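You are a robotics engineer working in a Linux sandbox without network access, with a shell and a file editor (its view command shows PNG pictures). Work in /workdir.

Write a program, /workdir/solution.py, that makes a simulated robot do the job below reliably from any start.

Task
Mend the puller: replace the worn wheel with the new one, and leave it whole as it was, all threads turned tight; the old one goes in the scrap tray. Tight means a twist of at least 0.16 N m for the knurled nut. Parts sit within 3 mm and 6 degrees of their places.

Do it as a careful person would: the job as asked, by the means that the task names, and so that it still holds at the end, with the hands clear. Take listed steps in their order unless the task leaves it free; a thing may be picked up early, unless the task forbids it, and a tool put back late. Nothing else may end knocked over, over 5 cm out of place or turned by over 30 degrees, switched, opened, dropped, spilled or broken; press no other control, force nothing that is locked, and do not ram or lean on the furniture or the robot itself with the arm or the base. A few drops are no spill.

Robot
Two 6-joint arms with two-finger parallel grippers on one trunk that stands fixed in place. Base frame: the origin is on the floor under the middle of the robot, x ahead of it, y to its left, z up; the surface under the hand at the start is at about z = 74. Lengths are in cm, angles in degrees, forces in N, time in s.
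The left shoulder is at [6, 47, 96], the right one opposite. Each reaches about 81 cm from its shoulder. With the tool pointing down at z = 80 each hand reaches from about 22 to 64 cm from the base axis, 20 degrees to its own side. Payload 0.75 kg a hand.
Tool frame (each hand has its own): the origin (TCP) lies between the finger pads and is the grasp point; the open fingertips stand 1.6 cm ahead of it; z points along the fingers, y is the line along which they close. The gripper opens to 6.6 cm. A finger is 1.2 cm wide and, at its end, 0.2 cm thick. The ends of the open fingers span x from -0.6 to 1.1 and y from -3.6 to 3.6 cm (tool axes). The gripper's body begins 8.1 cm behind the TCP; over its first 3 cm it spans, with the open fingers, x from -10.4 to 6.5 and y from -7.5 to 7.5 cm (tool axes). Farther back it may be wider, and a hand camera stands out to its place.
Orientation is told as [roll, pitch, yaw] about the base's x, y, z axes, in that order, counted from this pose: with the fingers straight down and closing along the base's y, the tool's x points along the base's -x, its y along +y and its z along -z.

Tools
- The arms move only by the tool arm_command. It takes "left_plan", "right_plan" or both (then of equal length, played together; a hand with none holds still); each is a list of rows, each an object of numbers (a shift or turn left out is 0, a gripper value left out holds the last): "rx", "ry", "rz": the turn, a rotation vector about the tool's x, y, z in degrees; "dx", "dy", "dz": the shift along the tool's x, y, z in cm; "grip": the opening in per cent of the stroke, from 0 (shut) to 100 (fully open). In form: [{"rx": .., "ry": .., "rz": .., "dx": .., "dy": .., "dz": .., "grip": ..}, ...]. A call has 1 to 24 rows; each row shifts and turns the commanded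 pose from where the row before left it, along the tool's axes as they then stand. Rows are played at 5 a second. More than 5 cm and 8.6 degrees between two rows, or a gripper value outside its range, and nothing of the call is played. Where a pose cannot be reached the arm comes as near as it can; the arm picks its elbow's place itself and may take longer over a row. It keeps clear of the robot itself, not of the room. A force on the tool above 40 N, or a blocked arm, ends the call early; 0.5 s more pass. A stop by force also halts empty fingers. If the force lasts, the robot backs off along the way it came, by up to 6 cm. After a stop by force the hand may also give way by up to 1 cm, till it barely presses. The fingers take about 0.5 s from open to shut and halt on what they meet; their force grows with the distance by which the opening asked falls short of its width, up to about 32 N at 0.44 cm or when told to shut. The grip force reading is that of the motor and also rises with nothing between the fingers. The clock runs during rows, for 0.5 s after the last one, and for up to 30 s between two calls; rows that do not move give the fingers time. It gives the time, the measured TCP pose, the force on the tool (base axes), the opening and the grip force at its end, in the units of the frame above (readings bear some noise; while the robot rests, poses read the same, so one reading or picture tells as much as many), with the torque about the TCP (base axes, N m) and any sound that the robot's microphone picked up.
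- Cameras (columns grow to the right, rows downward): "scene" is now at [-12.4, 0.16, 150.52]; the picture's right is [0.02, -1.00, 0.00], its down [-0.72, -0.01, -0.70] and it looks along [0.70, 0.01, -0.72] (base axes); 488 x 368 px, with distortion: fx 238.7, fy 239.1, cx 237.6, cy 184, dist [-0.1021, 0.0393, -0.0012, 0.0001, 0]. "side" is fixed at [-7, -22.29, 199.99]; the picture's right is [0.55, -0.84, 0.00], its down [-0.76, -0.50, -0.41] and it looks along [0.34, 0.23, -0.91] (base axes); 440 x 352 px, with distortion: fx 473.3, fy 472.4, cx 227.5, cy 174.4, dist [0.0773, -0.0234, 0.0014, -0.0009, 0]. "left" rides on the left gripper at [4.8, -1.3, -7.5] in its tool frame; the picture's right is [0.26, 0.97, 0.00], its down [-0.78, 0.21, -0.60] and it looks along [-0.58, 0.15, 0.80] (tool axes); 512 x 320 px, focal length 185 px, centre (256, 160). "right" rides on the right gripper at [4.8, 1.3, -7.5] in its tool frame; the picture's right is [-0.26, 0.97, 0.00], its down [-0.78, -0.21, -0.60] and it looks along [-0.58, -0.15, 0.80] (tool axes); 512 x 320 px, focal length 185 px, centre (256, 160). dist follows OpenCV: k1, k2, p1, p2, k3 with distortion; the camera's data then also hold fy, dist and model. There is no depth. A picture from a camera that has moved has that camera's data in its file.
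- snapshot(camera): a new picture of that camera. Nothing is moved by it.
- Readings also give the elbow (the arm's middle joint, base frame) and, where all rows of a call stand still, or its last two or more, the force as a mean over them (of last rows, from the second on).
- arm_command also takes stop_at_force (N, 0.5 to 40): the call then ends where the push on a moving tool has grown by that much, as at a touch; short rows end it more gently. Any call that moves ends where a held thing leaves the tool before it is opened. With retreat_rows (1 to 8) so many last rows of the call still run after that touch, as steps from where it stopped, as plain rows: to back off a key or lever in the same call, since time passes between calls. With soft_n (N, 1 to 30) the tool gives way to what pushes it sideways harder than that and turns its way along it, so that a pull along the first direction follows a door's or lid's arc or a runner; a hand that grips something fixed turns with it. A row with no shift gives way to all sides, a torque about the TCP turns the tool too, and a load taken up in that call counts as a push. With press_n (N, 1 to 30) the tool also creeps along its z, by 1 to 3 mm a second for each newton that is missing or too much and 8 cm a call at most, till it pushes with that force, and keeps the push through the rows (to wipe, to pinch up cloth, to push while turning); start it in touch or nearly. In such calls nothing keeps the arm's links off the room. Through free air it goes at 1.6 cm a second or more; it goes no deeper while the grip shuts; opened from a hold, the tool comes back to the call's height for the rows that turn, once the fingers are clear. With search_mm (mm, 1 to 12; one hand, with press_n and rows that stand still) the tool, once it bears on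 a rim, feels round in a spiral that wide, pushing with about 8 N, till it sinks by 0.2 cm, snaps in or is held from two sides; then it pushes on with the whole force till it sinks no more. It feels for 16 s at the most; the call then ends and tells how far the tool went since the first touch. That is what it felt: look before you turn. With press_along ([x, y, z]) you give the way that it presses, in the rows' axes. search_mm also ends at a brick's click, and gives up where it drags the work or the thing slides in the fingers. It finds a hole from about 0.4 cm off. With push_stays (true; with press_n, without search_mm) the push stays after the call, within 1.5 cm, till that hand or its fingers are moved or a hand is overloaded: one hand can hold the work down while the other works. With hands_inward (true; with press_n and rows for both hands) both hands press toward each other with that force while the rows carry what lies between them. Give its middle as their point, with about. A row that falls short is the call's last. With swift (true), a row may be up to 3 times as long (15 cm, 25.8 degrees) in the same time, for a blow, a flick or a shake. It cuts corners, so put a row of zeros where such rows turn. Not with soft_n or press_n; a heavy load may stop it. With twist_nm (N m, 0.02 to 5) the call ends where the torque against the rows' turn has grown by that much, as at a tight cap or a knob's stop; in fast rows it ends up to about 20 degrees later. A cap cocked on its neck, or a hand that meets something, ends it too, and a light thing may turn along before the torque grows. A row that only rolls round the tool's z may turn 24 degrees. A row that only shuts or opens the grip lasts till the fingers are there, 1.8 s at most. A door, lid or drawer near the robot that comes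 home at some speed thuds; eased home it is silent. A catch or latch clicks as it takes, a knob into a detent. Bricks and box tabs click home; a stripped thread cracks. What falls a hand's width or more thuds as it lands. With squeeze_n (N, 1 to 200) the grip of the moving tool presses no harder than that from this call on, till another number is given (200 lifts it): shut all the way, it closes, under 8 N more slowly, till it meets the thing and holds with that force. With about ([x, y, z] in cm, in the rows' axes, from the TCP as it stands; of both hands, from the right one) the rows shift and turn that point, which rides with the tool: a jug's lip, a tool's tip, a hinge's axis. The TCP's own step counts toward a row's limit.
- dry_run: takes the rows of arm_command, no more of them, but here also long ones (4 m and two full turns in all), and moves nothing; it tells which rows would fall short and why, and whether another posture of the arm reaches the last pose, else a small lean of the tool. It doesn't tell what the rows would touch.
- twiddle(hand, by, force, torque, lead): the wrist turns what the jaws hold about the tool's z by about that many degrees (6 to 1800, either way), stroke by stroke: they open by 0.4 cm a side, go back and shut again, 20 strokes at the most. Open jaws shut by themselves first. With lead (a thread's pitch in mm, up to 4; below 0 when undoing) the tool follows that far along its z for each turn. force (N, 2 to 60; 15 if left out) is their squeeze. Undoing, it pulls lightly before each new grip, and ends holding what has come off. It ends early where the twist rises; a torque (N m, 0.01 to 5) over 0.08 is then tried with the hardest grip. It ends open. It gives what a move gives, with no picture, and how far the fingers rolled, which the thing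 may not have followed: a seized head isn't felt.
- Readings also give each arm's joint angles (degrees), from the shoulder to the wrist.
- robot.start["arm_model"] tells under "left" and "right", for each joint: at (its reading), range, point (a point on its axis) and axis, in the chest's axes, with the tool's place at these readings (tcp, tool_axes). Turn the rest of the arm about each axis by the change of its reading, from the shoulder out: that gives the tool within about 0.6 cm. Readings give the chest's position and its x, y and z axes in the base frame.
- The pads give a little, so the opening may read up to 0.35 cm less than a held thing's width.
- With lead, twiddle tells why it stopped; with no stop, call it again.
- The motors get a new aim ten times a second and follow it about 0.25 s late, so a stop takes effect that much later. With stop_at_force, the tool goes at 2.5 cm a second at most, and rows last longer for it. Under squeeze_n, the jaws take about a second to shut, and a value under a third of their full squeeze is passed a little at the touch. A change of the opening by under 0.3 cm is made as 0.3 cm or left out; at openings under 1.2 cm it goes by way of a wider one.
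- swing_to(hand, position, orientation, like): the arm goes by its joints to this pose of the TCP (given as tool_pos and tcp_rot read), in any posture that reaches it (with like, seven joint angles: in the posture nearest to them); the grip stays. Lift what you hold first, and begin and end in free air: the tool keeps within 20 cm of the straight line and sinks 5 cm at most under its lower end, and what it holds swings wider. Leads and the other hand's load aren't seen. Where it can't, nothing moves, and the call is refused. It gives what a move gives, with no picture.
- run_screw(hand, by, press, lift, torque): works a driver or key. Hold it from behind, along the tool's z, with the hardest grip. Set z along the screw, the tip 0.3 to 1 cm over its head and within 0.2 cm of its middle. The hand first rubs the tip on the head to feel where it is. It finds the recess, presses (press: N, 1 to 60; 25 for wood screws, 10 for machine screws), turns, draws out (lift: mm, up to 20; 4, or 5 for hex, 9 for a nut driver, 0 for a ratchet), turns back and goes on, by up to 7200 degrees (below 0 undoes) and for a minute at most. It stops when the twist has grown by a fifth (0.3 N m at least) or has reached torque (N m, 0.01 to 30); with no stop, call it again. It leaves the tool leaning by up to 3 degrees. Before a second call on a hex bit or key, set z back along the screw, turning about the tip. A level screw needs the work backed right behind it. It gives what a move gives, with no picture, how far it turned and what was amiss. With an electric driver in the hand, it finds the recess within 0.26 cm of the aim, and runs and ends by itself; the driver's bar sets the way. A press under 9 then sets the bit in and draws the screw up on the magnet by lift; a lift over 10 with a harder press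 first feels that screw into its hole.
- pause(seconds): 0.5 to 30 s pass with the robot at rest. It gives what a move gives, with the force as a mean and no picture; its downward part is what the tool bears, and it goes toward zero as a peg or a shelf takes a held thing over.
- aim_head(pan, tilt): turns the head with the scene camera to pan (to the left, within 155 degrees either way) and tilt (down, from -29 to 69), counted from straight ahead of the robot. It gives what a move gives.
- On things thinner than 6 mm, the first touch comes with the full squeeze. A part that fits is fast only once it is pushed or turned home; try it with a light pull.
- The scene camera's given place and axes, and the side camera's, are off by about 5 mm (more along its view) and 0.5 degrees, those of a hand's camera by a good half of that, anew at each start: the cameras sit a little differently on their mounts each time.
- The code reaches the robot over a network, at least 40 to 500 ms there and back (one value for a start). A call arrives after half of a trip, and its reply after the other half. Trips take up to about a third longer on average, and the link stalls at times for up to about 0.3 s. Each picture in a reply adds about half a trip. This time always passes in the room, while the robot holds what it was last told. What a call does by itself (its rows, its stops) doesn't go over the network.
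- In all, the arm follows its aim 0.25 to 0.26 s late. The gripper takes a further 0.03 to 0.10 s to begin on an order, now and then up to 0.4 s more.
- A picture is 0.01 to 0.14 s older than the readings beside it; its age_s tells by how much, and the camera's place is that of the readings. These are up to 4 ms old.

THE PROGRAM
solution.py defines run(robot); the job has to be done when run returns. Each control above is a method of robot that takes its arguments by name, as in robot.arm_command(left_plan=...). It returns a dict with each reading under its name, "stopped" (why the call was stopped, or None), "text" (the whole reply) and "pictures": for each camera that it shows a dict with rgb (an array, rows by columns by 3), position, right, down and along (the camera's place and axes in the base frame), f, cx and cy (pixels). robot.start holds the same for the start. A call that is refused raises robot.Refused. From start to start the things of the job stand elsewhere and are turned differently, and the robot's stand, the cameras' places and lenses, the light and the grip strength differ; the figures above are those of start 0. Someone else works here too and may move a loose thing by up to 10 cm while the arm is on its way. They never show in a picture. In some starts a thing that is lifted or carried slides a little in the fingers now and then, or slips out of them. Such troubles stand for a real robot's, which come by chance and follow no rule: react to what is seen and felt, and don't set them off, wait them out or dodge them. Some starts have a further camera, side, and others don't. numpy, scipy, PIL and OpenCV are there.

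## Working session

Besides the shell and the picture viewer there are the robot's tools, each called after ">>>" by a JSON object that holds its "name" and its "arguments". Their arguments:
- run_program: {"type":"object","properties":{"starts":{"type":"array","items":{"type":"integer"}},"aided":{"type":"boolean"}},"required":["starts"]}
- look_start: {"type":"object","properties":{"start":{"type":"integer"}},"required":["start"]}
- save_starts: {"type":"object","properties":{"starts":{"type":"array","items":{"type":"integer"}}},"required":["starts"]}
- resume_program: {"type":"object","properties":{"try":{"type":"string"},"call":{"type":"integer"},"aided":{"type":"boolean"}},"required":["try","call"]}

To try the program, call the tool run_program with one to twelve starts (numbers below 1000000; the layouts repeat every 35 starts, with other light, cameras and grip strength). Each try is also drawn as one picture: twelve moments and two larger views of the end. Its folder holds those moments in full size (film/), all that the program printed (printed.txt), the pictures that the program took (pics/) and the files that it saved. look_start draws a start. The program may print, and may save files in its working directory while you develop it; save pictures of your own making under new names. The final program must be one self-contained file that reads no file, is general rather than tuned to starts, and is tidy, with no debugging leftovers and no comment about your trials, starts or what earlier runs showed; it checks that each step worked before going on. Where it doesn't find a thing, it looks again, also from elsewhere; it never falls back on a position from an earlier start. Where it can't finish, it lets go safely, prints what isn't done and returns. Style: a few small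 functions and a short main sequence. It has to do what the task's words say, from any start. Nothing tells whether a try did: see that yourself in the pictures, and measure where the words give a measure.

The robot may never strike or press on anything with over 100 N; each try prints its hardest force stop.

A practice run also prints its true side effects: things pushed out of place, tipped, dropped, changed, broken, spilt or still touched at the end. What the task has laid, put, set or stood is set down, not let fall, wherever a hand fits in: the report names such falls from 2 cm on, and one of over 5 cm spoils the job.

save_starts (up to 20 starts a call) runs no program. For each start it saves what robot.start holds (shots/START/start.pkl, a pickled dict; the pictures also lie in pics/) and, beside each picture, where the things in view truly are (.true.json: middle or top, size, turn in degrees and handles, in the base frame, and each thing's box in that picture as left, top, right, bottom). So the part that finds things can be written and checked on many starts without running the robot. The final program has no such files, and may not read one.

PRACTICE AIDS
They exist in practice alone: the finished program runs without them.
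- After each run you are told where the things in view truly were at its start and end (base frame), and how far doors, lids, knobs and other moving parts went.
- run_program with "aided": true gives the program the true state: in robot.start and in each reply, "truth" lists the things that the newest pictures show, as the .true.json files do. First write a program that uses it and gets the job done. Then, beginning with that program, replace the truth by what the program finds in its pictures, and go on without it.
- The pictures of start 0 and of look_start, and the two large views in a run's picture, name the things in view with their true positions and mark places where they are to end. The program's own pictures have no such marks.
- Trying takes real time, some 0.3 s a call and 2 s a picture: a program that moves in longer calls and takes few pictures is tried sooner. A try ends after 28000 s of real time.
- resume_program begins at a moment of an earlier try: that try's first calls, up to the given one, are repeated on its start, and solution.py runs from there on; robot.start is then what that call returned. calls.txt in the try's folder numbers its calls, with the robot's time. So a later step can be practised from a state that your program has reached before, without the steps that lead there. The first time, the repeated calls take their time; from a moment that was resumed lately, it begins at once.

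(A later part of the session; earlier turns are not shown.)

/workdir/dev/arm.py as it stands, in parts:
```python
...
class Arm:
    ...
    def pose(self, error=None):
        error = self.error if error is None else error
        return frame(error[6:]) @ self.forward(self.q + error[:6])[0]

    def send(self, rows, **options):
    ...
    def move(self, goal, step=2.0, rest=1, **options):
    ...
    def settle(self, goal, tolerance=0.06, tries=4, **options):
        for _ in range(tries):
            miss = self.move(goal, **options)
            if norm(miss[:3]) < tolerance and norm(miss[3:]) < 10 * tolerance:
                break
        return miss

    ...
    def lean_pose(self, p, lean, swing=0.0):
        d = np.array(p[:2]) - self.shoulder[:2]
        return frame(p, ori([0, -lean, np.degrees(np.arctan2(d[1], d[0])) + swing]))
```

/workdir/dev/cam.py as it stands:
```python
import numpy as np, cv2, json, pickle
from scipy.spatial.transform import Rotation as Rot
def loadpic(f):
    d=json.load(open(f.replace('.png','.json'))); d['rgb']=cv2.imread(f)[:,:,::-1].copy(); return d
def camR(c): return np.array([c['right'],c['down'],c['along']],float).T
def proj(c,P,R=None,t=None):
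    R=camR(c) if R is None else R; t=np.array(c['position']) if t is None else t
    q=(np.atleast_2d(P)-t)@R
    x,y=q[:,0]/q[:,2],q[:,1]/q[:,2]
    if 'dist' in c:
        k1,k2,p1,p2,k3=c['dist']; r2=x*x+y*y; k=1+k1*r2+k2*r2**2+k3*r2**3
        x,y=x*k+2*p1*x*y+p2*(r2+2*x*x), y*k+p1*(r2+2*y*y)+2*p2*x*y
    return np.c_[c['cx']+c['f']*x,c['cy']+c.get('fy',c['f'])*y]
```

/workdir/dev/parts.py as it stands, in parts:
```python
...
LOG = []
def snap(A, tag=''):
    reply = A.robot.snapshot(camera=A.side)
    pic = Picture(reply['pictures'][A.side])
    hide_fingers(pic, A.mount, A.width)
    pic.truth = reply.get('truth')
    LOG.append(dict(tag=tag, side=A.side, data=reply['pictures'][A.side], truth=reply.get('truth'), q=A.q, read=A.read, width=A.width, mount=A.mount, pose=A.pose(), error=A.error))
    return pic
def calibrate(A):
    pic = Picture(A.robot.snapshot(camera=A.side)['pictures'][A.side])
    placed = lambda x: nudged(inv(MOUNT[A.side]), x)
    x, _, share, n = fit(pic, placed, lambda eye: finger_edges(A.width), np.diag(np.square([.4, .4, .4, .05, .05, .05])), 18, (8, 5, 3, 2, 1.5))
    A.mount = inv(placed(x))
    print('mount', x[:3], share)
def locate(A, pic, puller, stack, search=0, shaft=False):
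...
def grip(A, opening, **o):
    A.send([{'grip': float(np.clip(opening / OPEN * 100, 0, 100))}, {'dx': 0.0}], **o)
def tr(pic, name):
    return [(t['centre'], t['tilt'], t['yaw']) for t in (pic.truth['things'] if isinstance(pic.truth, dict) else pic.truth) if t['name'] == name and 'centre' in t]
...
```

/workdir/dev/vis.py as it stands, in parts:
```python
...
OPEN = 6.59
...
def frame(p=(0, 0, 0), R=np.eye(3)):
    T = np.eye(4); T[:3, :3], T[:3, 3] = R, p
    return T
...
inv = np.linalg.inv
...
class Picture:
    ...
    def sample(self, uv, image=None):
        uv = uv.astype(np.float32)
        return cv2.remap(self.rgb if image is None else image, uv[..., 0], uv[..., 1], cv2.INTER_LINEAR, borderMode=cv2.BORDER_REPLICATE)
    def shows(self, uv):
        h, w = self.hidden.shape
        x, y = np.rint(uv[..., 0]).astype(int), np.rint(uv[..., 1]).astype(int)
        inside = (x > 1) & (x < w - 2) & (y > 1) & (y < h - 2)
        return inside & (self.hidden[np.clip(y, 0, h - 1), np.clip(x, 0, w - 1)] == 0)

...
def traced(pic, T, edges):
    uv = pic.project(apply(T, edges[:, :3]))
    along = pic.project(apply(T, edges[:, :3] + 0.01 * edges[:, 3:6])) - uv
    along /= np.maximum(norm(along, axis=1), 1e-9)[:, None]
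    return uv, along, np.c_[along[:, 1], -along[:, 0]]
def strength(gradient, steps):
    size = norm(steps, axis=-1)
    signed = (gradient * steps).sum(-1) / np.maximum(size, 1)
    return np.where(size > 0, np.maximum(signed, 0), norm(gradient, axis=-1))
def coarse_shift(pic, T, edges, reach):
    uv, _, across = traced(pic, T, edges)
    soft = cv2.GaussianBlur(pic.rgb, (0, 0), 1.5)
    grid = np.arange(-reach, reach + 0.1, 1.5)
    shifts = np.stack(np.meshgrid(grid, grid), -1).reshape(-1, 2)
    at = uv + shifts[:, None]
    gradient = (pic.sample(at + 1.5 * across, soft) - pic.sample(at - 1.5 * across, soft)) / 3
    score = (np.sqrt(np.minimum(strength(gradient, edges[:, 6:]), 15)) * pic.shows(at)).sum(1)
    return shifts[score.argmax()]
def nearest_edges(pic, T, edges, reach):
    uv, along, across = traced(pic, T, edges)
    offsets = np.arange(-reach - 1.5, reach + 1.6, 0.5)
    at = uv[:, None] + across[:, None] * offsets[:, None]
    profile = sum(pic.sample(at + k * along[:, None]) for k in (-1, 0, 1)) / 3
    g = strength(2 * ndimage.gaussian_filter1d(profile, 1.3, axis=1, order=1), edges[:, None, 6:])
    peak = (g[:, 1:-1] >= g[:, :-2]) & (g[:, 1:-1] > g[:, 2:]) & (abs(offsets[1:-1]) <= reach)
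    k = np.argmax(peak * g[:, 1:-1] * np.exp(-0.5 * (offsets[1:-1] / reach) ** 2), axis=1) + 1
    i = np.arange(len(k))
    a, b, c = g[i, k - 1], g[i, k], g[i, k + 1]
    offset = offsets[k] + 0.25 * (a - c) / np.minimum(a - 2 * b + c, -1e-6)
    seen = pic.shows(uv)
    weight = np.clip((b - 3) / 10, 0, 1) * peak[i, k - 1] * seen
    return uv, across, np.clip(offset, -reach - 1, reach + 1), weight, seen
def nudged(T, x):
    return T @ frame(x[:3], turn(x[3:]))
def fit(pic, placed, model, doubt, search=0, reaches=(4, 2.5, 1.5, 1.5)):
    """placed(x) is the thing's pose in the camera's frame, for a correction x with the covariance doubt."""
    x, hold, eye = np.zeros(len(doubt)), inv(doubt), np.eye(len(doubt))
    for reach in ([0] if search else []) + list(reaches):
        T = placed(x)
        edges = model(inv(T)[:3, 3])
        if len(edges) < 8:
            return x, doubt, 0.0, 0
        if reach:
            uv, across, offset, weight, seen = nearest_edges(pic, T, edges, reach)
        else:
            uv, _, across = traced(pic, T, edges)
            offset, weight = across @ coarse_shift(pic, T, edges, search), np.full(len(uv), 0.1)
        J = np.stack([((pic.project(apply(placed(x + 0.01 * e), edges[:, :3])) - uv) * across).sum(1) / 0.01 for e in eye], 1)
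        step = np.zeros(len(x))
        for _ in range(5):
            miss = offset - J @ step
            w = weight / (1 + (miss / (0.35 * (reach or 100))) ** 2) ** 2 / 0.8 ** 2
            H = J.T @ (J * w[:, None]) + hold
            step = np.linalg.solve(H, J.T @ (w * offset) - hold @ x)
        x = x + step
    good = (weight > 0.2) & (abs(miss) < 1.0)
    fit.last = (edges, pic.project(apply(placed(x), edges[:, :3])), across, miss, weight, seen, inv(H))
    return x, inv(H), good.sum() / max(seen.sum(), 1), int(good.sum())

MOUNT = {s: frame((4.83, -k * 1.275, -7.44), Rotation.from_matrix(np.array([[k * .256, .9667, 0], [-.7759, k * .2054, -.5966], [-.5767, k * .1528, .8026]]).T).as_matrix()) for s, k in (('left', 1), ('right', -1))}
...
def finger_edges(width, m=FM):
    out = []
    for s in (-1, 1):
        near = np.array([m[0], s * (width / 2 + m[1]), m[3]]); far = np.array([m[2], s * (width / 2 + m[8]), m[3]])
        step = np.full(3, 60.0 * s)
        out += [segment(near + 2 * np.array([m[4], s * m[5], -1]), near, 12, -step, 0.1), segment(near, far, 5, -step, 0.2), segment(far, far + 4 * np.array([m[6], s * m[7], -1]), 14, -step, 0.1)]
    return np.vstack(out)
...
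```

View /workdir/v/a.png

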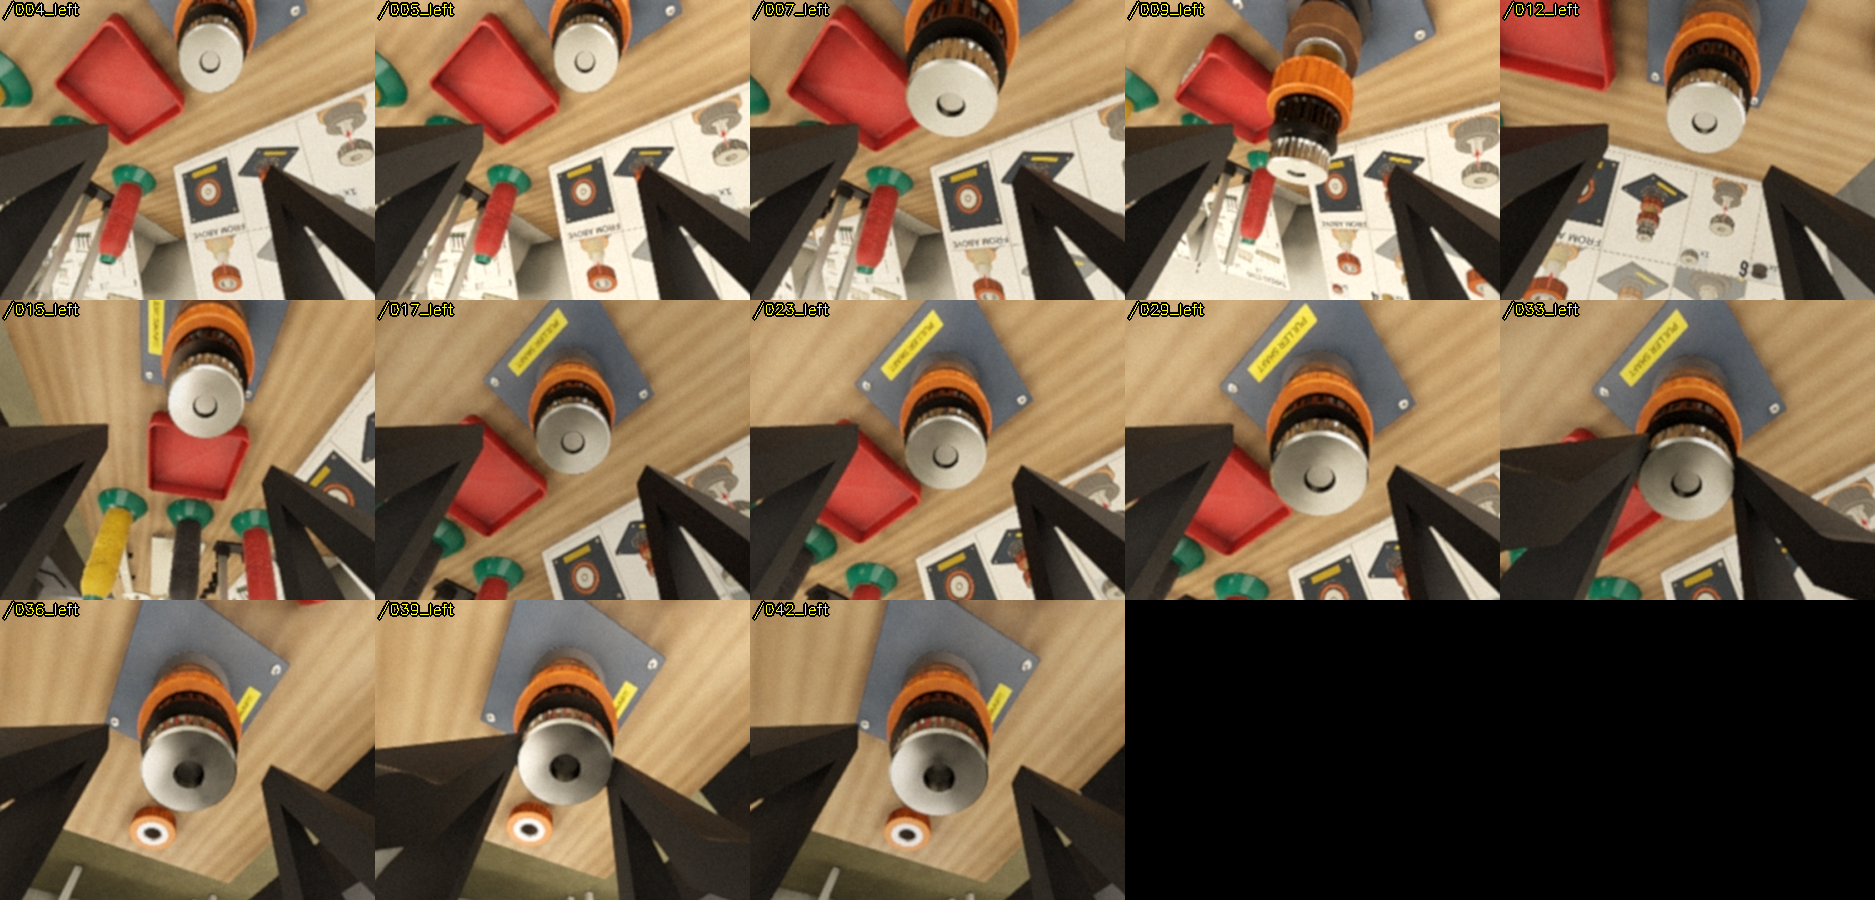

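```bash
cd /workdir; python3 - <<'E'
s=open('dev/vis.py').read()
a=s.index('def coarse_shift');b=s.index('def nearest_edges')
s=s[:a]+'''def coarse_shift(pic, T, edges, reach, scales=(0.92, 0.96, 1.0, 1.04, 1.08)):
    uv, _, across = traced(pic, T, edges)
    soft = cv2.GaussianBlur(pic.rgb, (0, 0), 1.5)
    grid = np.arange(-reach, reach + 0.1, 1.5)
    shifts = np.stack(np.meshgrid(grid, grid), -1).reshape(-1, 1, 2)
    best = (-1, None)
    for scale in scales:
        at = uv.mean(0) + scale * (uv - uv.mean(0)) + shifts
        gradient = (pic.sample(at + 1.5 * across, soft) - pic.sample(at - 1.5 * across, soft)) / 3
        score = (np.sqrt(np.minimum(strength(gradient, edges[:, 6:]), 15)) * pic.shows(at)).sum(1)
        if score.max() > best[0]:
            best = score.max(), at[score.argmax()] - uv
    return best[1]
'''+s[b:]
s=s.replace("offset, weight = across @ coarse_shift(pic, T, edges, search), np.full(len(uv), 0.1)","shift = coarse_shift(pic, T, edges, search)\n            offset, weight = (across * shift).sum(1), 0.3 * pic.shows(uv + shift)")
open('dev/vis.py','w').write(s)
s=open('dev/parts.py').read()
s=s.replace("18, (8, 5, 3, 2, 1.5))","18, (4, 3, 2, 1.5))")
open('dev/parts.py','w').write(s)
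E
cat > dev/t2.py <<'E'
import sys;sys.path.insert(0,'/workdir')
from vis import *
from cam import loadpic
import glob
np.set_printoptions(precision=2,suppress=True,linewidth=160)
def calib(pic,side,w=OPEN):
    placed=lambda x: nudged(inv(MOUNT[side]),x)
    x,_,share,n=fit(pic,placed,lambda eye:finger_edges(w),np.diag(np.square([.4,.4,.4,.05,.05,.05])),18,(4,3,2,1.5))
    return x,share,inv(placed(x))
if __name__=='__main__':
  for f in sorted(glob.glob('/workdir/runs/00[38]_start0/pics/0[01]*left.png')):
    x,q,_=calib(Picture(loadpic(f)),'left');print(x[:3],round(q,2),end='; ')
  X=[];Q=[]
  for i in range(35):
    s=pickle.load(open(f'/workdir/shots/{i}/start.pkl','rb'))
    for n in('left','right'):
        x,q,_=calib(Picture(s['pictures'][n]),n);X.append(x);Q.append(q)
  print();print(np.mean(X,0),np.std(X,0),np.sort(Q)[:12])
E
cd dev; python3 t2.py; cd ..
cat > dev/e7.py <<'E'
def stroke(A,by,lead):
    n=int(np.ceil(abs(by)/22))
    return [{'rz':by/n,'dz':lead*by/360/n}]*n
def run(robot):
    B=Arm(robot,'right'); B.move(B.lean_pose([30,-25,108],0))
    A=Arm(robot,'left')
    P=frame((38.5,.5,74));c=P[:3,3]
    stack=['worn','sleeve','wheel','pulley','nut']
    A.move(A.lean_pose(c+(-3,4,24),5)); calibrate(A)
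    locate(A,snap(A),P,stack,30)
    for off,lean,sw in (((-4,6,16),25,0),((-4,0,18),10,50),((0,4,19),10,-40),((0,0,18),0,0)):
        A.move(A.lean_pose(c+off,lean,sw)); locate(A,snap(A),P,stack,12)
    z=14.5
    for k in range(12):
        A.move(A.lean_pose(c+(0,0,z+.0*k),0,-90)); locate(A,snap(A),P,stack[:4])
        A.settle(A.lean_pose(c+(0,0,z),0,-90),.1)
        grip(A,0); p0=A.pose()[:3,3]-c
        A.send(stroke(A,-180,.15)+[{'dx':0.}]); p1=A.pose()[:3,3]-c; tq=A.reply['left_torque']
        G=A.pose(); A.move(frame((0,0,.7))@G); p2=A.pose()[:3,3]-c
        print(k,p0,p1,p2,A.width,tq,tr(snap(A,'lift'),'knurled nut'))
        if p2[2]-p1[2]>.5: break
        grip(A,6.6); z+=.075
    pickle.dump(LOG,open('log.pkl','wb'))
E
cat dev/vis.py dev/arm.py dev/parts.py dev/e7.py > solution.py
```

```text
[ 0.39 -0.32 -0.49] 0.98; [ 0.4  -0.32 -0.51] 1.0; [ 0.4  -0.32 -0.51] 0.97; [ 0.4  -0.32 -0.51] 0.95; [ 0.4  -0.32 -0.52] 1.0; [ 0.4  -0.32 -0.51] 1.0; [ 0.39 -0.32 -0.49] 0.98; [ 0.39 -0.32 -0.5 ] 0.9; [ 0.39 -0.32 -0.5 ] 0.87; [ 0.41 -0.31 -0.49] 0.84; [ 0.38 -0.32 -0.46] 0.81; [ 0.4  -0.32 -0.52] 1.0; [ 0.39 -0.32 -0.5 ] 0.97; [ 0.4  -0.32 -0.5 ] 0.94; 
[-0.  0.  0. -0.  0.  0.] [0.2  0.18 0.31 0.01 0.   0.01] [0.55 0.68 0.69 0.76 0.82 0.82 0.82 0.84 0.84 0.84 0.84 0.85]
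```

>>> {"name": "run_program", "arguments": {"starts": [0], "aided": true}}

```text
start 0: the program ran to its end; ended at 223 s after 144 calls; force stops 0; side effects: none; picture: runs/009_start0/film.png
truly, at the start (base frame, cm): wheel middle [35.4, 16.2, 75.1], turned 81.0 degrees; wheel middle [38.5, 0.5, 83.1], turned -90.0 degrees; toothed pulley middle [38.5, 0.5, 85.2], turned -90.0 degrees; knurled nut middle [38.5, 0.5, 87.3], turned -90.0 degrees; worn wheel middle [38.5, 0.5, 78.5], turned -90.0 degrees; scrap tray top [39.5, -14.7, 74.4], turned -90.0 degrees; binding thread cone middle [28.5, -29.2, 82.4], turned -40.0 degrees; scrap tray middle [39.5, -14.7, 75.5], turned -90.0 degrees; binding thread cone middle [41.0, -29.2, 82.4], turned 10.0 degrees; binding thread cone middle [53.5, -29.2, 82.4], turned -90.0 degrees; square post middle [50.0, -39.7, 86.6], turned -90.0 degrees; puller leaflet middle [64.8, 1.5, 87.3], turned -92.0 degrees; square post middle [56.0, -39.7, 86.6], turned -90.0 degrees
truly, at the end (base frame, cm): wheel middle [35.4, 16.2, 75.1], turned 81.0 degrees; wheel middle [38.5, 0.5, 83.1], turned -90.0 degrees; toothed pulley middle [38.5, 0.5, 85.2], turned -90.0 degrees; knurled nut middle [38.5, 0.5, 88.0], turned 91.0 degrees; worn wheel middle [38.5, 0.5, 78.5], turned -90.0 degrees; scrap tray top [39.5, -14.7, 74.4], turned -90.0 degrees; scrap tray middle [39.5, -14.7, 75.5], turned -90.0 degrees; puller leaflet middle [64.8, 1.5, 87.3], turned -92.0 degrees; binding thread cone middle [28.5, -29.2, 82.4], turned -40.0 degrees; binding thread cone middle [41.0, -29.2, 82.4], turned 10.0 degrees; square post middle [50.0, -39.7, 86.6], turned -90.0 degrees; binding thread cone middle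 [53.5, -29.2, 82.4], turned -90.0 degrees; square post middle [56.0, -39.7, 86.6], turned -90.0 degrees; post holder middle [53.0, -39.7, 75.6], turned 0.0 degrees
m and 20.0 degrees)']
9 [ 1.24  1.48 18.04] [ 1.27  1.49 18.07] [ 1.15  1.68 18.51] 0.0 [0.01, -0.06, -0.14] [([38.5, 0.5, 88.0], 0, 91.0)]
REACH ['left hand out of reach, approached as far as the arm can: row 1 (row 1: joint 6 at its end (1 is at the shoulder); short by 0.4 cm and 5.0 degrees)']
  locate 0.70 186 [ 0.07  0.04  0.01 -0.05 -0.03  0.08] [-0.01  0.48 -0.47 -0.16 -0.11  4.38 -0.23  0.05  0.11]
REACH ['left hand out of reach, approached as far as the arm can: row 1 (row 1: joint 6 at its end (1 is at the shoulder); short by 0.4 cm and 5.0 degrees)']
REACH ['left hand out of reach, approached as far as the arm can: row 1 (row 1: joint 6 at its end (1 is at the shoulder); short by 0.3 cm and 5.0 degrees)']
REACH ['left hand out of reach, approached as far as the arm can: row 1 (row 1: joint 6 at its end (1 is at the shoulder); short by 0.3 cm and 5.0 degrees)']
REACH ['left hand out of reach, approached as far as the arm can: row 1 (row 1: joint 6 at its end (1 is at the shoulder); short by 0.3 cm and 5.0 degrees)']
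REACH ['left hand out of reach, approached as far as the arm can: row 1 (row 1: joint 6 at its end (1 is at the shoulder); short by 0.1 cm and 20.0 degrees)']
10 [ 1.59  2.11 18.4 ] [ 1.64  2.17 18.43] [ 1.46  2.39 18.78] 0.0 [0.06, -0.04, -0.18] [([38.5, 0.5, 88.0], 0, 91.0)]
REACH ['left hand out of reach, approached as far as the arm can: row 1 (row 1: joint 6 at its end (1 is at the shoulder); short by 0.4 cm and 5.0 degrees)']
  locate 0.73 188 [-0.05 -0.05  0.03 -0.02  0.02 -0.01] [ 0.04  0.46 -0.45 -0.14 -0.12  4.42 -0.24  0.02  0.13]
REACH ['left hand out of reach, approached as far as the arm can: row 1 (row 1: joint 6 at its end (1 is at the shoulder); short by 0.5 cm and 5.0 degrees)']
REACH ['left hand out of reach, approached as far as the arm can: row 1 (row 1: joint 6 at its end (1 is at the shoulder); short by 0.3 cm and 5.0 degrees)']
REACH ['left hand out of reach, approached as far as the arm can: row 1 (row 1: joint 6 at its end (1 is at the shoulder); short by 0.3 cm and 5.0 degrees)']
REACH ['left hand out of reach, approached as far as the arm can: row 1 (row 1: joint 6 at its end (1 is at the shoulder); short by 0.6 cm and 5.0 degrees)']
REACH ['left hand out of reach, approached as far as the arm can: row 1 (row 1: joint 6 at its end (1 is at the shoulder); short by 0.1 cm and 20.0 degrees)']
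11 [ 1.72  2.82 19.22] [ 1.78  2.86 19.25] [ 1.68  3.01 19.29] 0.0 [-0.1, -0.09, -0.14] [([38.5, 0.5, 88.0], 0, 91.0)]
```

```bash
cd /workdir; ls; ls dev runs; cat dev/vis.py
```

```text
all.txt
dev
mont.py
pics
runs
shots
solution.py
start0
truth.py
v
dev:
arm.py
ba0.py
base0.py
cam.py
e1.py
e2.py
e3.py
e4.py
e5.py
e6.py
e7.py
finger.pkl
fingerfit.py
fingerfit2.py
parts.py
t1.py
t2.py
vis.py

runs:
003_start0
004_start0
005_start0
006_start0
006_start2
006_start3
007_start2
008_start0
009_start0
import numpy as np, cv2, time, pickle
from scipy import ndimage
from scipy.spatial.transform import Rotation

DOWN = np.diag([-1.0, 1.0, -1.0])
UP = np.array([0.0, 0.0, 1.0])
OPEN = 6.59

def turn(rotvec_deg):
    return Rotation.from_rotvec(np.asarray(rotvec_deg, float), degrees=True).as_matrix()
def rotvec(R):
    return Rotation.from_matrix(R[:3, :3]).as_rotvec(degrees=True)
def frame(p=(0, 0, 0), R=np.eye(3)):
    T = np.eye(4); T[:3, :3], T[:3, 3] = R, p
    return T
def apply(T, points):
    return np.asarray(points, float) @ T[:3, :3].T + T[:3, 3]
inv = np.linalg.inv
norm = np.linalg.norm
def ori(rpy): return Rotation.from_euler('xyz', rpy, degrees=True).as_matrix() @ DOWN
def rpy(R): return Rotation.from_matrix(R[:3,:3] @ DOWN).as_euler('xyz', degrees=True)

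class Picture:
    def __init__(self, data):
        self.rgb = np.asarray(data['rgb'], np.float32)
        axes = Rotation.from_matrix(np.array([data['right'], data['down'], data['along']]).T).as_matrix()
        self.pose = frame(data['position'], axes)
        self.f = np.array([data['f'], data.get('fy', data['f'])])
        self.centre = np.array([data['cx'], data['cy']]) - 0.5
        self.dist = data.get('dist')
        self.hidden = np.zeros(self.rgb.shape[:2], np.uint8)
    def project(self, q):
        xy = q[..., :2] / np.maximum(q[..., 2:], 0.3)
        if self.dist is not None:
            k1, k2, p1, p2, k3 = self.dist
            x, y = np.clip(xy[..., 0], -2, 2), np.clip(xy[..., 1], -2, 2)
            r2 = x * x + y * y
            k = 1 + k1 * r2 + k2 * r2 ** 2 + k3 * r2 ** 3
            xy = np.stack([x * k + 2 * p1 * x * y + p2 * (r2 + 2 * x * x), y * k + p1 * (r2 + 2 * y * y) + 2 * p2 * x * y], -1)
        return self.centre + self.f * xy
    def sample(self, uv, image=None):
        uv = uv.astype(np.float32)
        return cv2.remap(self.rgb if image is None else image, uv[..., 0], uv[..., 1], cv2.INTER_LINEAR, borderMode=cv2.BORDER_REPLICATE)
    def shows(self, uv):
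        h, w = self.hidden.shape
        x, y = np.rint(uv[..., 0]).astype(int), np.rint(uv[..., 1]).astype(int)
        inside = (x > 1) & (x < w - 2) & (y > 1) & (y < h - 2)
        return inside & (self.hidden[np.clip(y, 0, h - 1), np.clip(x, 0, w - 1)] == 0)

def segment(a, b, n, step=(0, 0, 0), trim=0.06):
    a, b = np.array(a, float), np.array(b, float)
    f = np.linspace(trim, 1 - trim, n)[:, None]
    return np.c_[a + (b - a) * f, np.tile((b - a) / norm(b - a), (n, 1)), np.tile(step, (n, 1))]
def circle(z, r, step=(0, 0, 0)):
    n = int(16 + 12 * r)
    a = np.arange(n) * 2 * np.pi / n
    return np.c_[r * np.cos(a), r * np.sin(a), np.full(n, z), -np.sin(a), np.cos(a), np.zeros(n), np.tile(step, (n, 1))]
def flanks(z0, z1, r, eye):
    a = np.arctan2(eye[1], eye[0]); b = np.arccos(min(r / max(norm(eye[:2]), 1e-6), 1))
    n = max(2, int(3 * (z1 - z0)))
    return [segment((r * np.cos(c), r * np.sin(c), z0), (r * np.cos(c), r * np.sin(c), z1), n, trim=0.15) for c in (a - b, a + b)]
def blocked(points, eye, cylinders, slack=0.03):
    d = eye - points
    d[:, 2] = np.where(abs(d[:, 2]) < 1e-6, 1e-6, d[:, 2])
    nearest = -(points[:, :2] * d[:, :2]).sum(1) / np.maximum((d[:, :2] ** 2).sum(1), 1e-9)
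    out = np.zeros(len(points), bool)
    for z0, z1, r in cylinders:
        ends = np.sort(np.c_[z0 + slack - points[:, 2], z1 - slack - points[:, 2]] / d[:, 2:], axis=1)
        lo, hi = np.maximum(ends[:, 0], 0), np.minimum(ends[:, 1], 1)
        s = np.clip(nearest, lo, hi)
        out |= (hi > lo) & (norm(points[:, :2] + s[:, None] * d[:, :2], axis=1) < r - slack)
    return out

WOOD, PLATE, LABEL = np.array([195., 160, 115]), np.array([105., 112, 128]), np.array([250., 230, 70])
def plate_edges(eye, m=(6.0, 0.8, 5.14, 3.89, 3.17)):
    a, h, l0, l1, lb = m
    out = []
    corners = [(-a, -a), (a, -a), (a, a), (-a, a)]
    for p, q in zip(corners, corners[1:] + corners[:1]):
        outward = (np.array(p) + q) / 2 / a
        z = 0 if outward @ eye[:2] > a else h
        out.append(segment((*p, z), (*q, z), 24, PLATE - WOOD))
    corners = [(-l0, -lb, h), (-l1, -lb, h), (-l1, lb, h), (-l0, lb, h)]
    for p, q, n in zip(corners, corners[1:] + corners[:1], (3, 14, 3, 14)):
        out.append(segment(p, q, n, LABEL - PLATE, 0.25 if n == 3 else 0.06))
    return out

def traced(pic, T, edges):
    uv = pic.project(apply(T, edges[:, :3]))
    along = pic.project(apply(T, edges[:, :3] + 0.01 * edges[:, 3:6])) - uv
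    along /= np.maximum(norm(along, axis=1), 1e-9)[:, None]
    return uv, along, np.c_[along[:, 1], -along[:, 0]]
def strength(gradient, steps):
    size = norm(steps, axis=-1)
    signed = (gradient * steps).sum(-1) / np.maximum(size, 1)
    return np.where(size > 0, np.maximum(signed, 0), norm(gradient, axis=-1))
def coarse_shift(pic, T, edges, reach, scales=(0.92, 0.96, 1.0, 1.04, 1.08)):
    uv, _, across = traced(pic, T, edges)
    soft = cv2.GaussianBlur(pic.rgb, (0, 0), 1.5)
    grid = np.arange(-reach, reach + 0.1, 1.5)
    shifts = np.stack(np.meshgrid(grid, grid), -1).reshape(-1, 1, 2)
    best = (-1, None)
    for scale in scales:
        at = uv.mean(0) + scale * (uv - uv.mean(0)) + shifts
        gradient = (pic.sample(at + 1.5 * across, soft) - pic.sample(at - 1.5 * across, soft)) / 3
        score = (np.sqrt(np.minimum(strength(gradient, edges[:, 6:]), 15)) * pic.shows(at)).sum(1)
        if score.max() > best[0]:
            best = score.max(), at[score.argmax()] - uv
    return best[1]
def nearest_edges(pic, T, edges, reach):
    uv, along, across = traced(pic, T, edges)
    offsets = np.arange(-reach - 1.5, reach + 1.6, 0.5)
    at = uv[:, None] + across[:, None] * offsets[:, None]
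    profile = sum(pic.sample(at + k * along[:, None]) for k in (-1, 0, 1)) / 3
    g = strength(2 * ndimage.gaussian_filter1d(profile, 1.3, axis=1, order=1), edges[:, None, 6:])
    peak = (g[:, 1:-1] >= g[:, :-2]) & (g[:, 1:-1] > g[:, 2:]) & (abs(offsets[1:-1]) <= reach)
    k = np.argmax(peak * g[:, 1:-1] * np.exp(-0.5 * (offsets[1:-1] / reach) ** 2), axis=1) + 1
    i = np.arange(len(k))
    a, b, c = g[i, k - 1], g[i, k], g[i, k + 1]
    offset = offsets[k] + 0.25 * (a - c) / np.minimum(a - 2 * b + c, -1e-6)
    seen = pic.shows(uv)
    weight = np.clip((b - 3) / 10, 0, 1) * peak[i, k - 1] * seen
    return uv, across, np.clip(offset, -reach - 1, reach + 1), weight, seen
def nudged(T, x):
    return T @ frame(x[:3], turn(x[3:]))
def fit(pic, placed, model, doubt, search=0, reaches=(4, 2.5, 1.5, 1.5)):
    """placed(x) is the thing's pose in the camera's frame, for a correction x with the covariance doubt."""
    x, hold, eye = np.zeros(len(doubt)), inv(doubt), np.eye(len(doubt))
    for reach in ([0] if search else []) + list(reaches):
        T = placed(x)
        edges = model(inv(T)[:3, 3])
        if len(edges) < 8:
            return x, doubt, 0.0, 0
        if reach:
            uv, across, offset, weight, seen = nearest_edges(pic, T, edges, reach)
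        else:
            uv, _, across = traced(pic, T, edges)
            shift = coarse_shift(pic, T, edges, search)
            offset, weight = (across * shift).sum(1), 0.3 * pic.shows(uv + shift)
        J = np.stack([((pic.project(apply(placed(x + 0.01 * e), edges[:, :3])) - uv) * across).sum(1) / 0.01 for e in eye], 1)
        step = np.zeros(len(x))
        for _ in range(5):
            miss = offset - J @ step
            w = weight / (1 + (miss / (0.35 * (reach or 100))) ** 2) ** 2 / 0.8 ** 2
            H = J.T @ (J * w[:, None]) + hold
            step = np.linalg.solve(H, J.T @ (w * offset) - hold @ x)
        x = x + step
    good = (weight > 0.2) & (abs(miss) < 1.0)
    fit.last = (edges, pic.project(apply(placed(x), edges[:, :3])), across, miss, weight, seen, inv(H))
    return x, inv(H), good.sum() / max(seen.sum(), 1), int(good.sum())

MOUNT = {s: frame((4.83, -k * 1.275, -7.44), Rotation.from_matrix(np.array([[k * .256, .9667, 0], [-.7759, k * .2054, -.5966], [-.5767, k * .1528, .8026]]).T).as_matrix()) for s, k in (('left', 1), ('right', -1))}
FM = [0.80, 0.074, -0.255, 1.82, 0.218, 0.38, -0.302, 0.072, 0.072]
def finger_edges(width, m=FM):
    out = []
    for s in (-1, 1):
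        near = np.array([m[0], s * (width / 2 + m[1]), m[3]]); far = np.array([m[2], s * (width / 2 + m[8]), m[3]])
        step = np.full(3, 60.0 * s)
        out += [segment(near + 2 * np.array([m[4], s * m[5], -1]), near, 12, -step, 0.1), segment(near, far, 5, -step, 0.2), segment(far, far + 4 * np.array([m[6], s * m[7], -1]), 14, -step, 0.1)]
    return np.vstack(out)
def hide(pic, points):
    hull = cv2.convexHull(np.rint(np.clip(pic.project(points), -3000, 3000)).astype(np.int32))
    cv2.fillConvexPoly(pic.hidden, hull, 1)
    cv2.polylines(pic.hidden, [hull], True, 1, 4)
def hide_fingers(pic, mount, width):
    for s in (-1, 1):
        for piece in (((0.8, 0.07, 1.82), (-0.26, 0.07, 1.82), (-2.2, 0.4, -5), (2.0, 2.2, -3.8), (2.0, 0.3, -5), (0, 3, -5)),
                      ((2.6, 0.8, -3.9), (2.6, 3.2, -3.9), (2.6, 3.2, -6), (-2.5, 0.4, -5), (-2.5, 0.4, -7.5), (2.6, 0.4, -6), (2, 0.5, -3.4))):
            hide(pic, apply(inv(mount), [(x, s * (width / 2 + y), z) for x, y, z in piece]))
def draw(pic, s=3, last=None, box=None, im=None):
    edges, now, across, miss, weight, seen, _ = last or fit.last
    if im is None:
        im = pic.rgb[:, :, ::-1].astype(np.uint8).copy()
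        im[pic.hidden > 0] = im[pic.hidden > 0] // 2 + np.array([40, 0, 0], np.uint8)
        im = cv2.resize(im, None, fx=s, fy=s, interpolation=cv2.INTER_CUBIC)
    for u, m, w, v in zip(now, miss, weight, seen):
        if v: cv2.circle(im, tuple(np.rint((u + .5) * s - .5).astype(int).tolist()), 1, (0, 255, 0) if w > .2 and abs(m) < 1 else (255, 0, 255), -1)
    return im if box is None else im[box[1]*s:box[3]*s, box[0]*s:box[2]*s]
```

```bash
cd /workdir; cat dev/arm.py dev/parts.py dev/e7.py
```

```text
def twist(A, B):
    """Shift (cm) and turn (degrees) from pose A to pose B, in base axes."""
    return np.r_[B[:3, 3] - A[:3, 3], rotvec(B[:3, :3] @ A[:3, :3].T)]

class Arm:
    def __init__(self, robot, side):
        self.robot, self.side = robot, side
        model = robot.start['arm_model'][side]
        used = [i for i, a in enumerate(model['axis']) if norm(a) > 0.5]
        chest = frame(robot.start['chest position'], np.array(robot.start['chest axes']).T)
        self.used = used
        self.q0 = np.array(model['at'])[used]
        self.points = apply(chest, np.array(model['point'])[used])
        self.axes = np.array(model['axis'])[used] @ chest[:3, :3].T
        self.axes /= norm(self.axes, axis=1)[:, None]
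        self.home = chest @ frame(model['tcp'], Rotation.from_matrix(np.array(model['tool_axes']).T).as_matrix())
        self.shoulder = self.points[1]
        self.play = np.array([0.15, 0.75, 0.35, 0.15, 0.2, 0.12])
        self.slack = np.zeros(6)
        self.error = np.zeros(9)
        self.doubt = np.diag(np.square([1, 1, 1.5, 2, 2, 4, 1, 1, 0.5]))
        self.mount = MOUNT[side]
        self.take(robot.start)
        self.q_seen = self.q

    def forward(self, q):
        T, points, axes = np.eye(4), [], []
        for p, a, R in zip(self.points, self.axes, turn(self.axes * (q - self.q0)[:, None])):
            points.append(apply(T, p)); axes.append(T[:3, :3] @ a)
            T = T @ frame(p - R @ p, R)
        T = T @ self.home
        return T, np.c_[np.radians(np.cross(axes, T[:3, 3] - np.array(points))), axes].T

    def solve(self, goal, q):
        for _ in range(20):
            T, J = self.forward(q)
            miss = twist(T, goal)
            if abs(miss).max() < 2e-3:
                break
            q = q + np.clip(np.linalg.solve(J.T @ J + 1e-5 * np.eye(6), J.T @ miss), -10, 10)
        return q

    def take(self, reply):
        self.reply = reply
        self.read = frame(reply[self.side + '_tool_pos'], ori(reply[self.side + '_tcp_rot']))
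        self.q = self.solve(self.read, np.array(reply[self.side + '_joint angles'])[self.used])
        self.width = reply[self.side + '_width']
        self.force = np.array(reply[self.side + '_ft_force'])

    def pose(self, error=None):
        error = self.error if error is None else error
        return frame(error[6:]) @ self.forward(self.q + error[:6])[0]

    def send(self, rows, **options):
        for k in range(0, len(rows), 24):
            self.take(self.robot.arm_command(**{self.side + '_plan': rows[k:k + 24]}, **options))
            if self.reply['stopped']:
                print('STOPPED', self.reply['stopped'])
                return False
            if 'out of reach' in self.reply['text']: print('REACH', [l for l in self.reply['text'].split('\n') if 'out of reach' in l])
        return True

    def move(self, goal, step=2.0, rest=1, **options):
        start = self.pose()
        way = twist(start, goal)
        n = int(max(1, np.ceil(norm(way[:3]) / step), np.ceil(norm(way[3:]) / 5)))
        q, slack, rows = self.q, self.slack, []
        before = self.q + self.slack
        last = self.forward(before)[0]
        for f in np.arange(1, n + 1) / n:
            via = frame(start[:3, 3] + f * way[:3] - self.error[6:], turn(f * way[3:]) @ start[:3, :3])
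            ahead = self.solve(via, q + self.error[:6]) - self.error[:6]
            slack = np.clip(slack + 25 * self.play * (ahead - q) * (abs(ahead - q) * n > 0.04), -self.play, self.play)
            q = ahead
            aim = self.forward(q + slack)[0]
            row = inv(last) @ aim
            parts = int(max(np.ceil(norm(row[:3, 3]) / 4.8), np.ceil(norm(rotvec(row)) / 8.4), 1))
            rows += [dict(zip(('dx', 'dy', 'dz', 'rx', 'ry', 'rz'), (np.r_[row[:3, 3], rotvec(row)] / parts).tolist()))] * parts
            last = aim
        done = self.send(rows + [{'dx': 0.0}] * rest, **options)
        self.raw = q + slack - self.q
        self.slack = np.clip(self.raw, -self.play, self.play) if done else np.zeros(6)
        return twist(self.pose(), goal)

    def settle(self, goal, tolerance=0.06, tries=4, **options):
        for _ in range(tries):
            miss = self.move(goal, **options)
            if norm(miss[:3]) < tolerance and norm(miss[3:]) < 10 * tolerance:
                break
        return miss

    def wiggle(self, dq):
        q = self.q
        row = inv(self.forward(q + self.slack)[0]) @ self.forward(q + self.slack + dq)[0]
        self.send([dict(zip(('dx', 'dy', 'dz', 'rx', 'ry', 'rz'), (np.r_[row[:3, 3], rotvec(row)] / 3).tolist()))] * 3 + [{'dx': 0.0}])
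        return dq - (self.q - q)

    def lean_pose(self, p, lean, swing=0.0):
        d = np.array(p[:2]) - self.shoulder[:2]
        return frame(p, ori([0, -lean, np.degrees(np.arctan2(d[1], d[0])) + swing]))

PARTS = {
 'worn':   dict(cyl=[(0, 2.2, 2.72)], marks=[(2.2, 1.8), (2.2, 0.85)], h=2.2, d=5.5),
 'wheel':  dict(cyl=[(0, 2.2, 2.78)], marks=[(2.2, 1.8), (2.2, 0.85)], h=2.2, d=5.6),
 'sleeve': dict(cyl=[(0, 2.4, 1.6)], marks=[(2.4, 0.85)], h=2.4, d=3.2),
 'pulley': dict(cyl=[(0, 0.2, 2.25), (0.2, 1.9, 2.0), (1.9, 2.1, 2.25)], marks=[(2.1, 0.85)], h=2.1, d=4.5),
 'nut':    dict(cyl=[(0, 0.7, 1.2), (0.7, 2.0, 1.9)], marks=[(2.0, 0.55)], h=2.0, d=3.8),
}
SEATS = [3.4, 5.6, 8.0, 10.2, 12.3]
SHAFT = [(0.8, 1.3, 3.5), (1.3, 3.4, 2.0), (3.4, 12.0, 0.8), (12.0, 14.0, 0.5)]
def round_edges(eye, cyl, marks=()):
    out = [circle(z, r) for z, r in marks]
    for z0, z1, r in cyl:
        out += [circle(z1, r)] + ([circle(z0, r)] if z1 - z0 > 0.3 else []) + (flanks(z0, z1, r, eye) if z1 - z0 > 0.6 else [])
    return out
def puller_model(stack, shaft=False):
    cyl = [(s + a, s + b, r) for n, s in zip(stack, SEATS) for a, b, r in PARTS[n]['cyl']]
    marks = [(s + z, r) for n, s in zip(stack, SEATS) for z, r in PARTS[n]['marks']]
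    def model(eye):
        e = np.vstack(plate_edges(eye))
        e = e[~blocked(e[:, :3], eye, cyl + SHAFT, -0.15)]
        if cyl or shaft:
            r = np.vstack(round_edges(eye, cyl + (SHAFT if shaft else []), marks))
            e = np.vstack([e, r[~blocked(r[:, :3], eye, cyl + SHAFT)]])
        return e
    return model
def part_model(name):
    def model(eye):
        r = np.vstack(round_edges(eye, PARTS[name]['cyl'], PARTS[name]['marks']))
        return r[~blocked(r[:, :3], eye, PARTS[name]['cyl'])]
    return model

LOG = []
def snap(A, tag=''):
    reply = A.robot.snapshot(camera=A.side)
    pic = Picture(reply['pictures'][A.side])
    hide_fingers(pic, A.mount, A.width)
    pic.truth = reply.get('truth')
    LOG.append(dict(tag=tag, side=A.side, data=reply['pictures'][A.side], truth=reply.get('truth'), q=A.q, read=A.read, width=A.width, mount=A.mount, pose=A.pose(), error=A.error))
    return pic
def calibrate(A):
    pic = Picture(A.robot.snapshot(camera=A.side)['pictures'][A.side])
    placed = lambda x: nudged(inv(MOUNT[A.side]), x)
    x, _, share, n = fit(pic, placed, lambda eye: finger_edges(A.width), np.diag(np.square([.4, .4, .4, .05, .05, .05])), 18, (4, 3, 2, 1.5))
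    A.mount = inv(placed(x))
    print('mount', x[:3], share)
def locate(A, pic, puller, stack, search=0, shaft=False):
    moved = abs(A.q - A.q_seen)
    doubt = A.doubt + np.diag(np.square(np.r_[0.08 + 0.02 * moved, [0.05] * 3]))
    x, doubt, share, n = fit(pic, lambda x: inv(A.pose(A.error + x) @ A.mount) @ puller, puller_model(stack, shaft), doubt, search, (6, 4, 2.5, 1.5) if search else (4, 2.5, 1.5, 1.5))
    before = A.pose()
    if share > 0.5:
        A.error, A.doubt, A.q_seen = A.error + x, doubt, A.q
    LOG[-1].update(pose=A.pose(), error=A.error, stack=list(stack))
    print('  locate %.2f %d' % (share, n), twist(before, A.pose()), A.error)
def grip(A, opening, **o):
    A.send([{'grip': float(np.clip(opening / OPEN * 100, 0, 100))}, {'dx': 0.0}], **o)
def tr(pic, name):
    return [(t['centre'], t['tilt'], t['yaw']) for t in (pic.truth['things'] if isinstance(pic.truth, dict) else pic.truth) if t['name'] == name and 'centre' in t]
np.set_printoptions(precision=2,suppress=True,linewidth=160)
def stroke(A,by,lead):
    n=int(np.ceil(abs(by)/22))
    return [{'rz':by/n,'dz':lead*by/360/n}]*n
def run(robot):
    B=Arm(robot,'right'); B.move(B.lean_pose([30,-25,108],0))
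    A=Arm(robot,'left')
    P=frame((38.5,.5,74));c=P[:3,3]
    stack=['worn','sleeve','wheel','pulley','nut']
    A.move(A.lean_pose(c+(-3,4,24),5)); calibrate(A)
    locate(A,snap(A),P,stack,30)
    for off,lean,sw in (((-4,6,16),25,0),((-4,0,18),10,50),((0,4,19),10,-40),((0,0,18),0,0)):
        A.move(A.lean_pose(c+off,lean,sw)); locate(A,snap(A),P,stack,12)
    z=14.5
    for k in range(12):
        A.move(A.lean_pose(c+(0,0,z+.0*k),0,-90)); locate(A,snap(A),P,stack[:4])
        A.settle(A.lean_pose(c+(0,0,z),0,-90),.1)
        grip(A,0); p0=A.pose()[:3,3]-c
        A.send(stroke(A,-180,.15)+[{'dx':0.}]); p1=A.pose()[:3,3]-c; tq=A.reply['left_torque']
        G=A.pose(); A.move(frame((0,0,.7))@G); p2=A.pose()[:3,3]-c
        print(k,p0,p1,p2,A.width,tq,tr(snap(A,'lift'),'knurled nut'))
        if p2[2]-p1[2]>.5: break
        grip(A,6.6); z+=.075
    pickle.dump(LOG,open('log.pkl','wb'))
```

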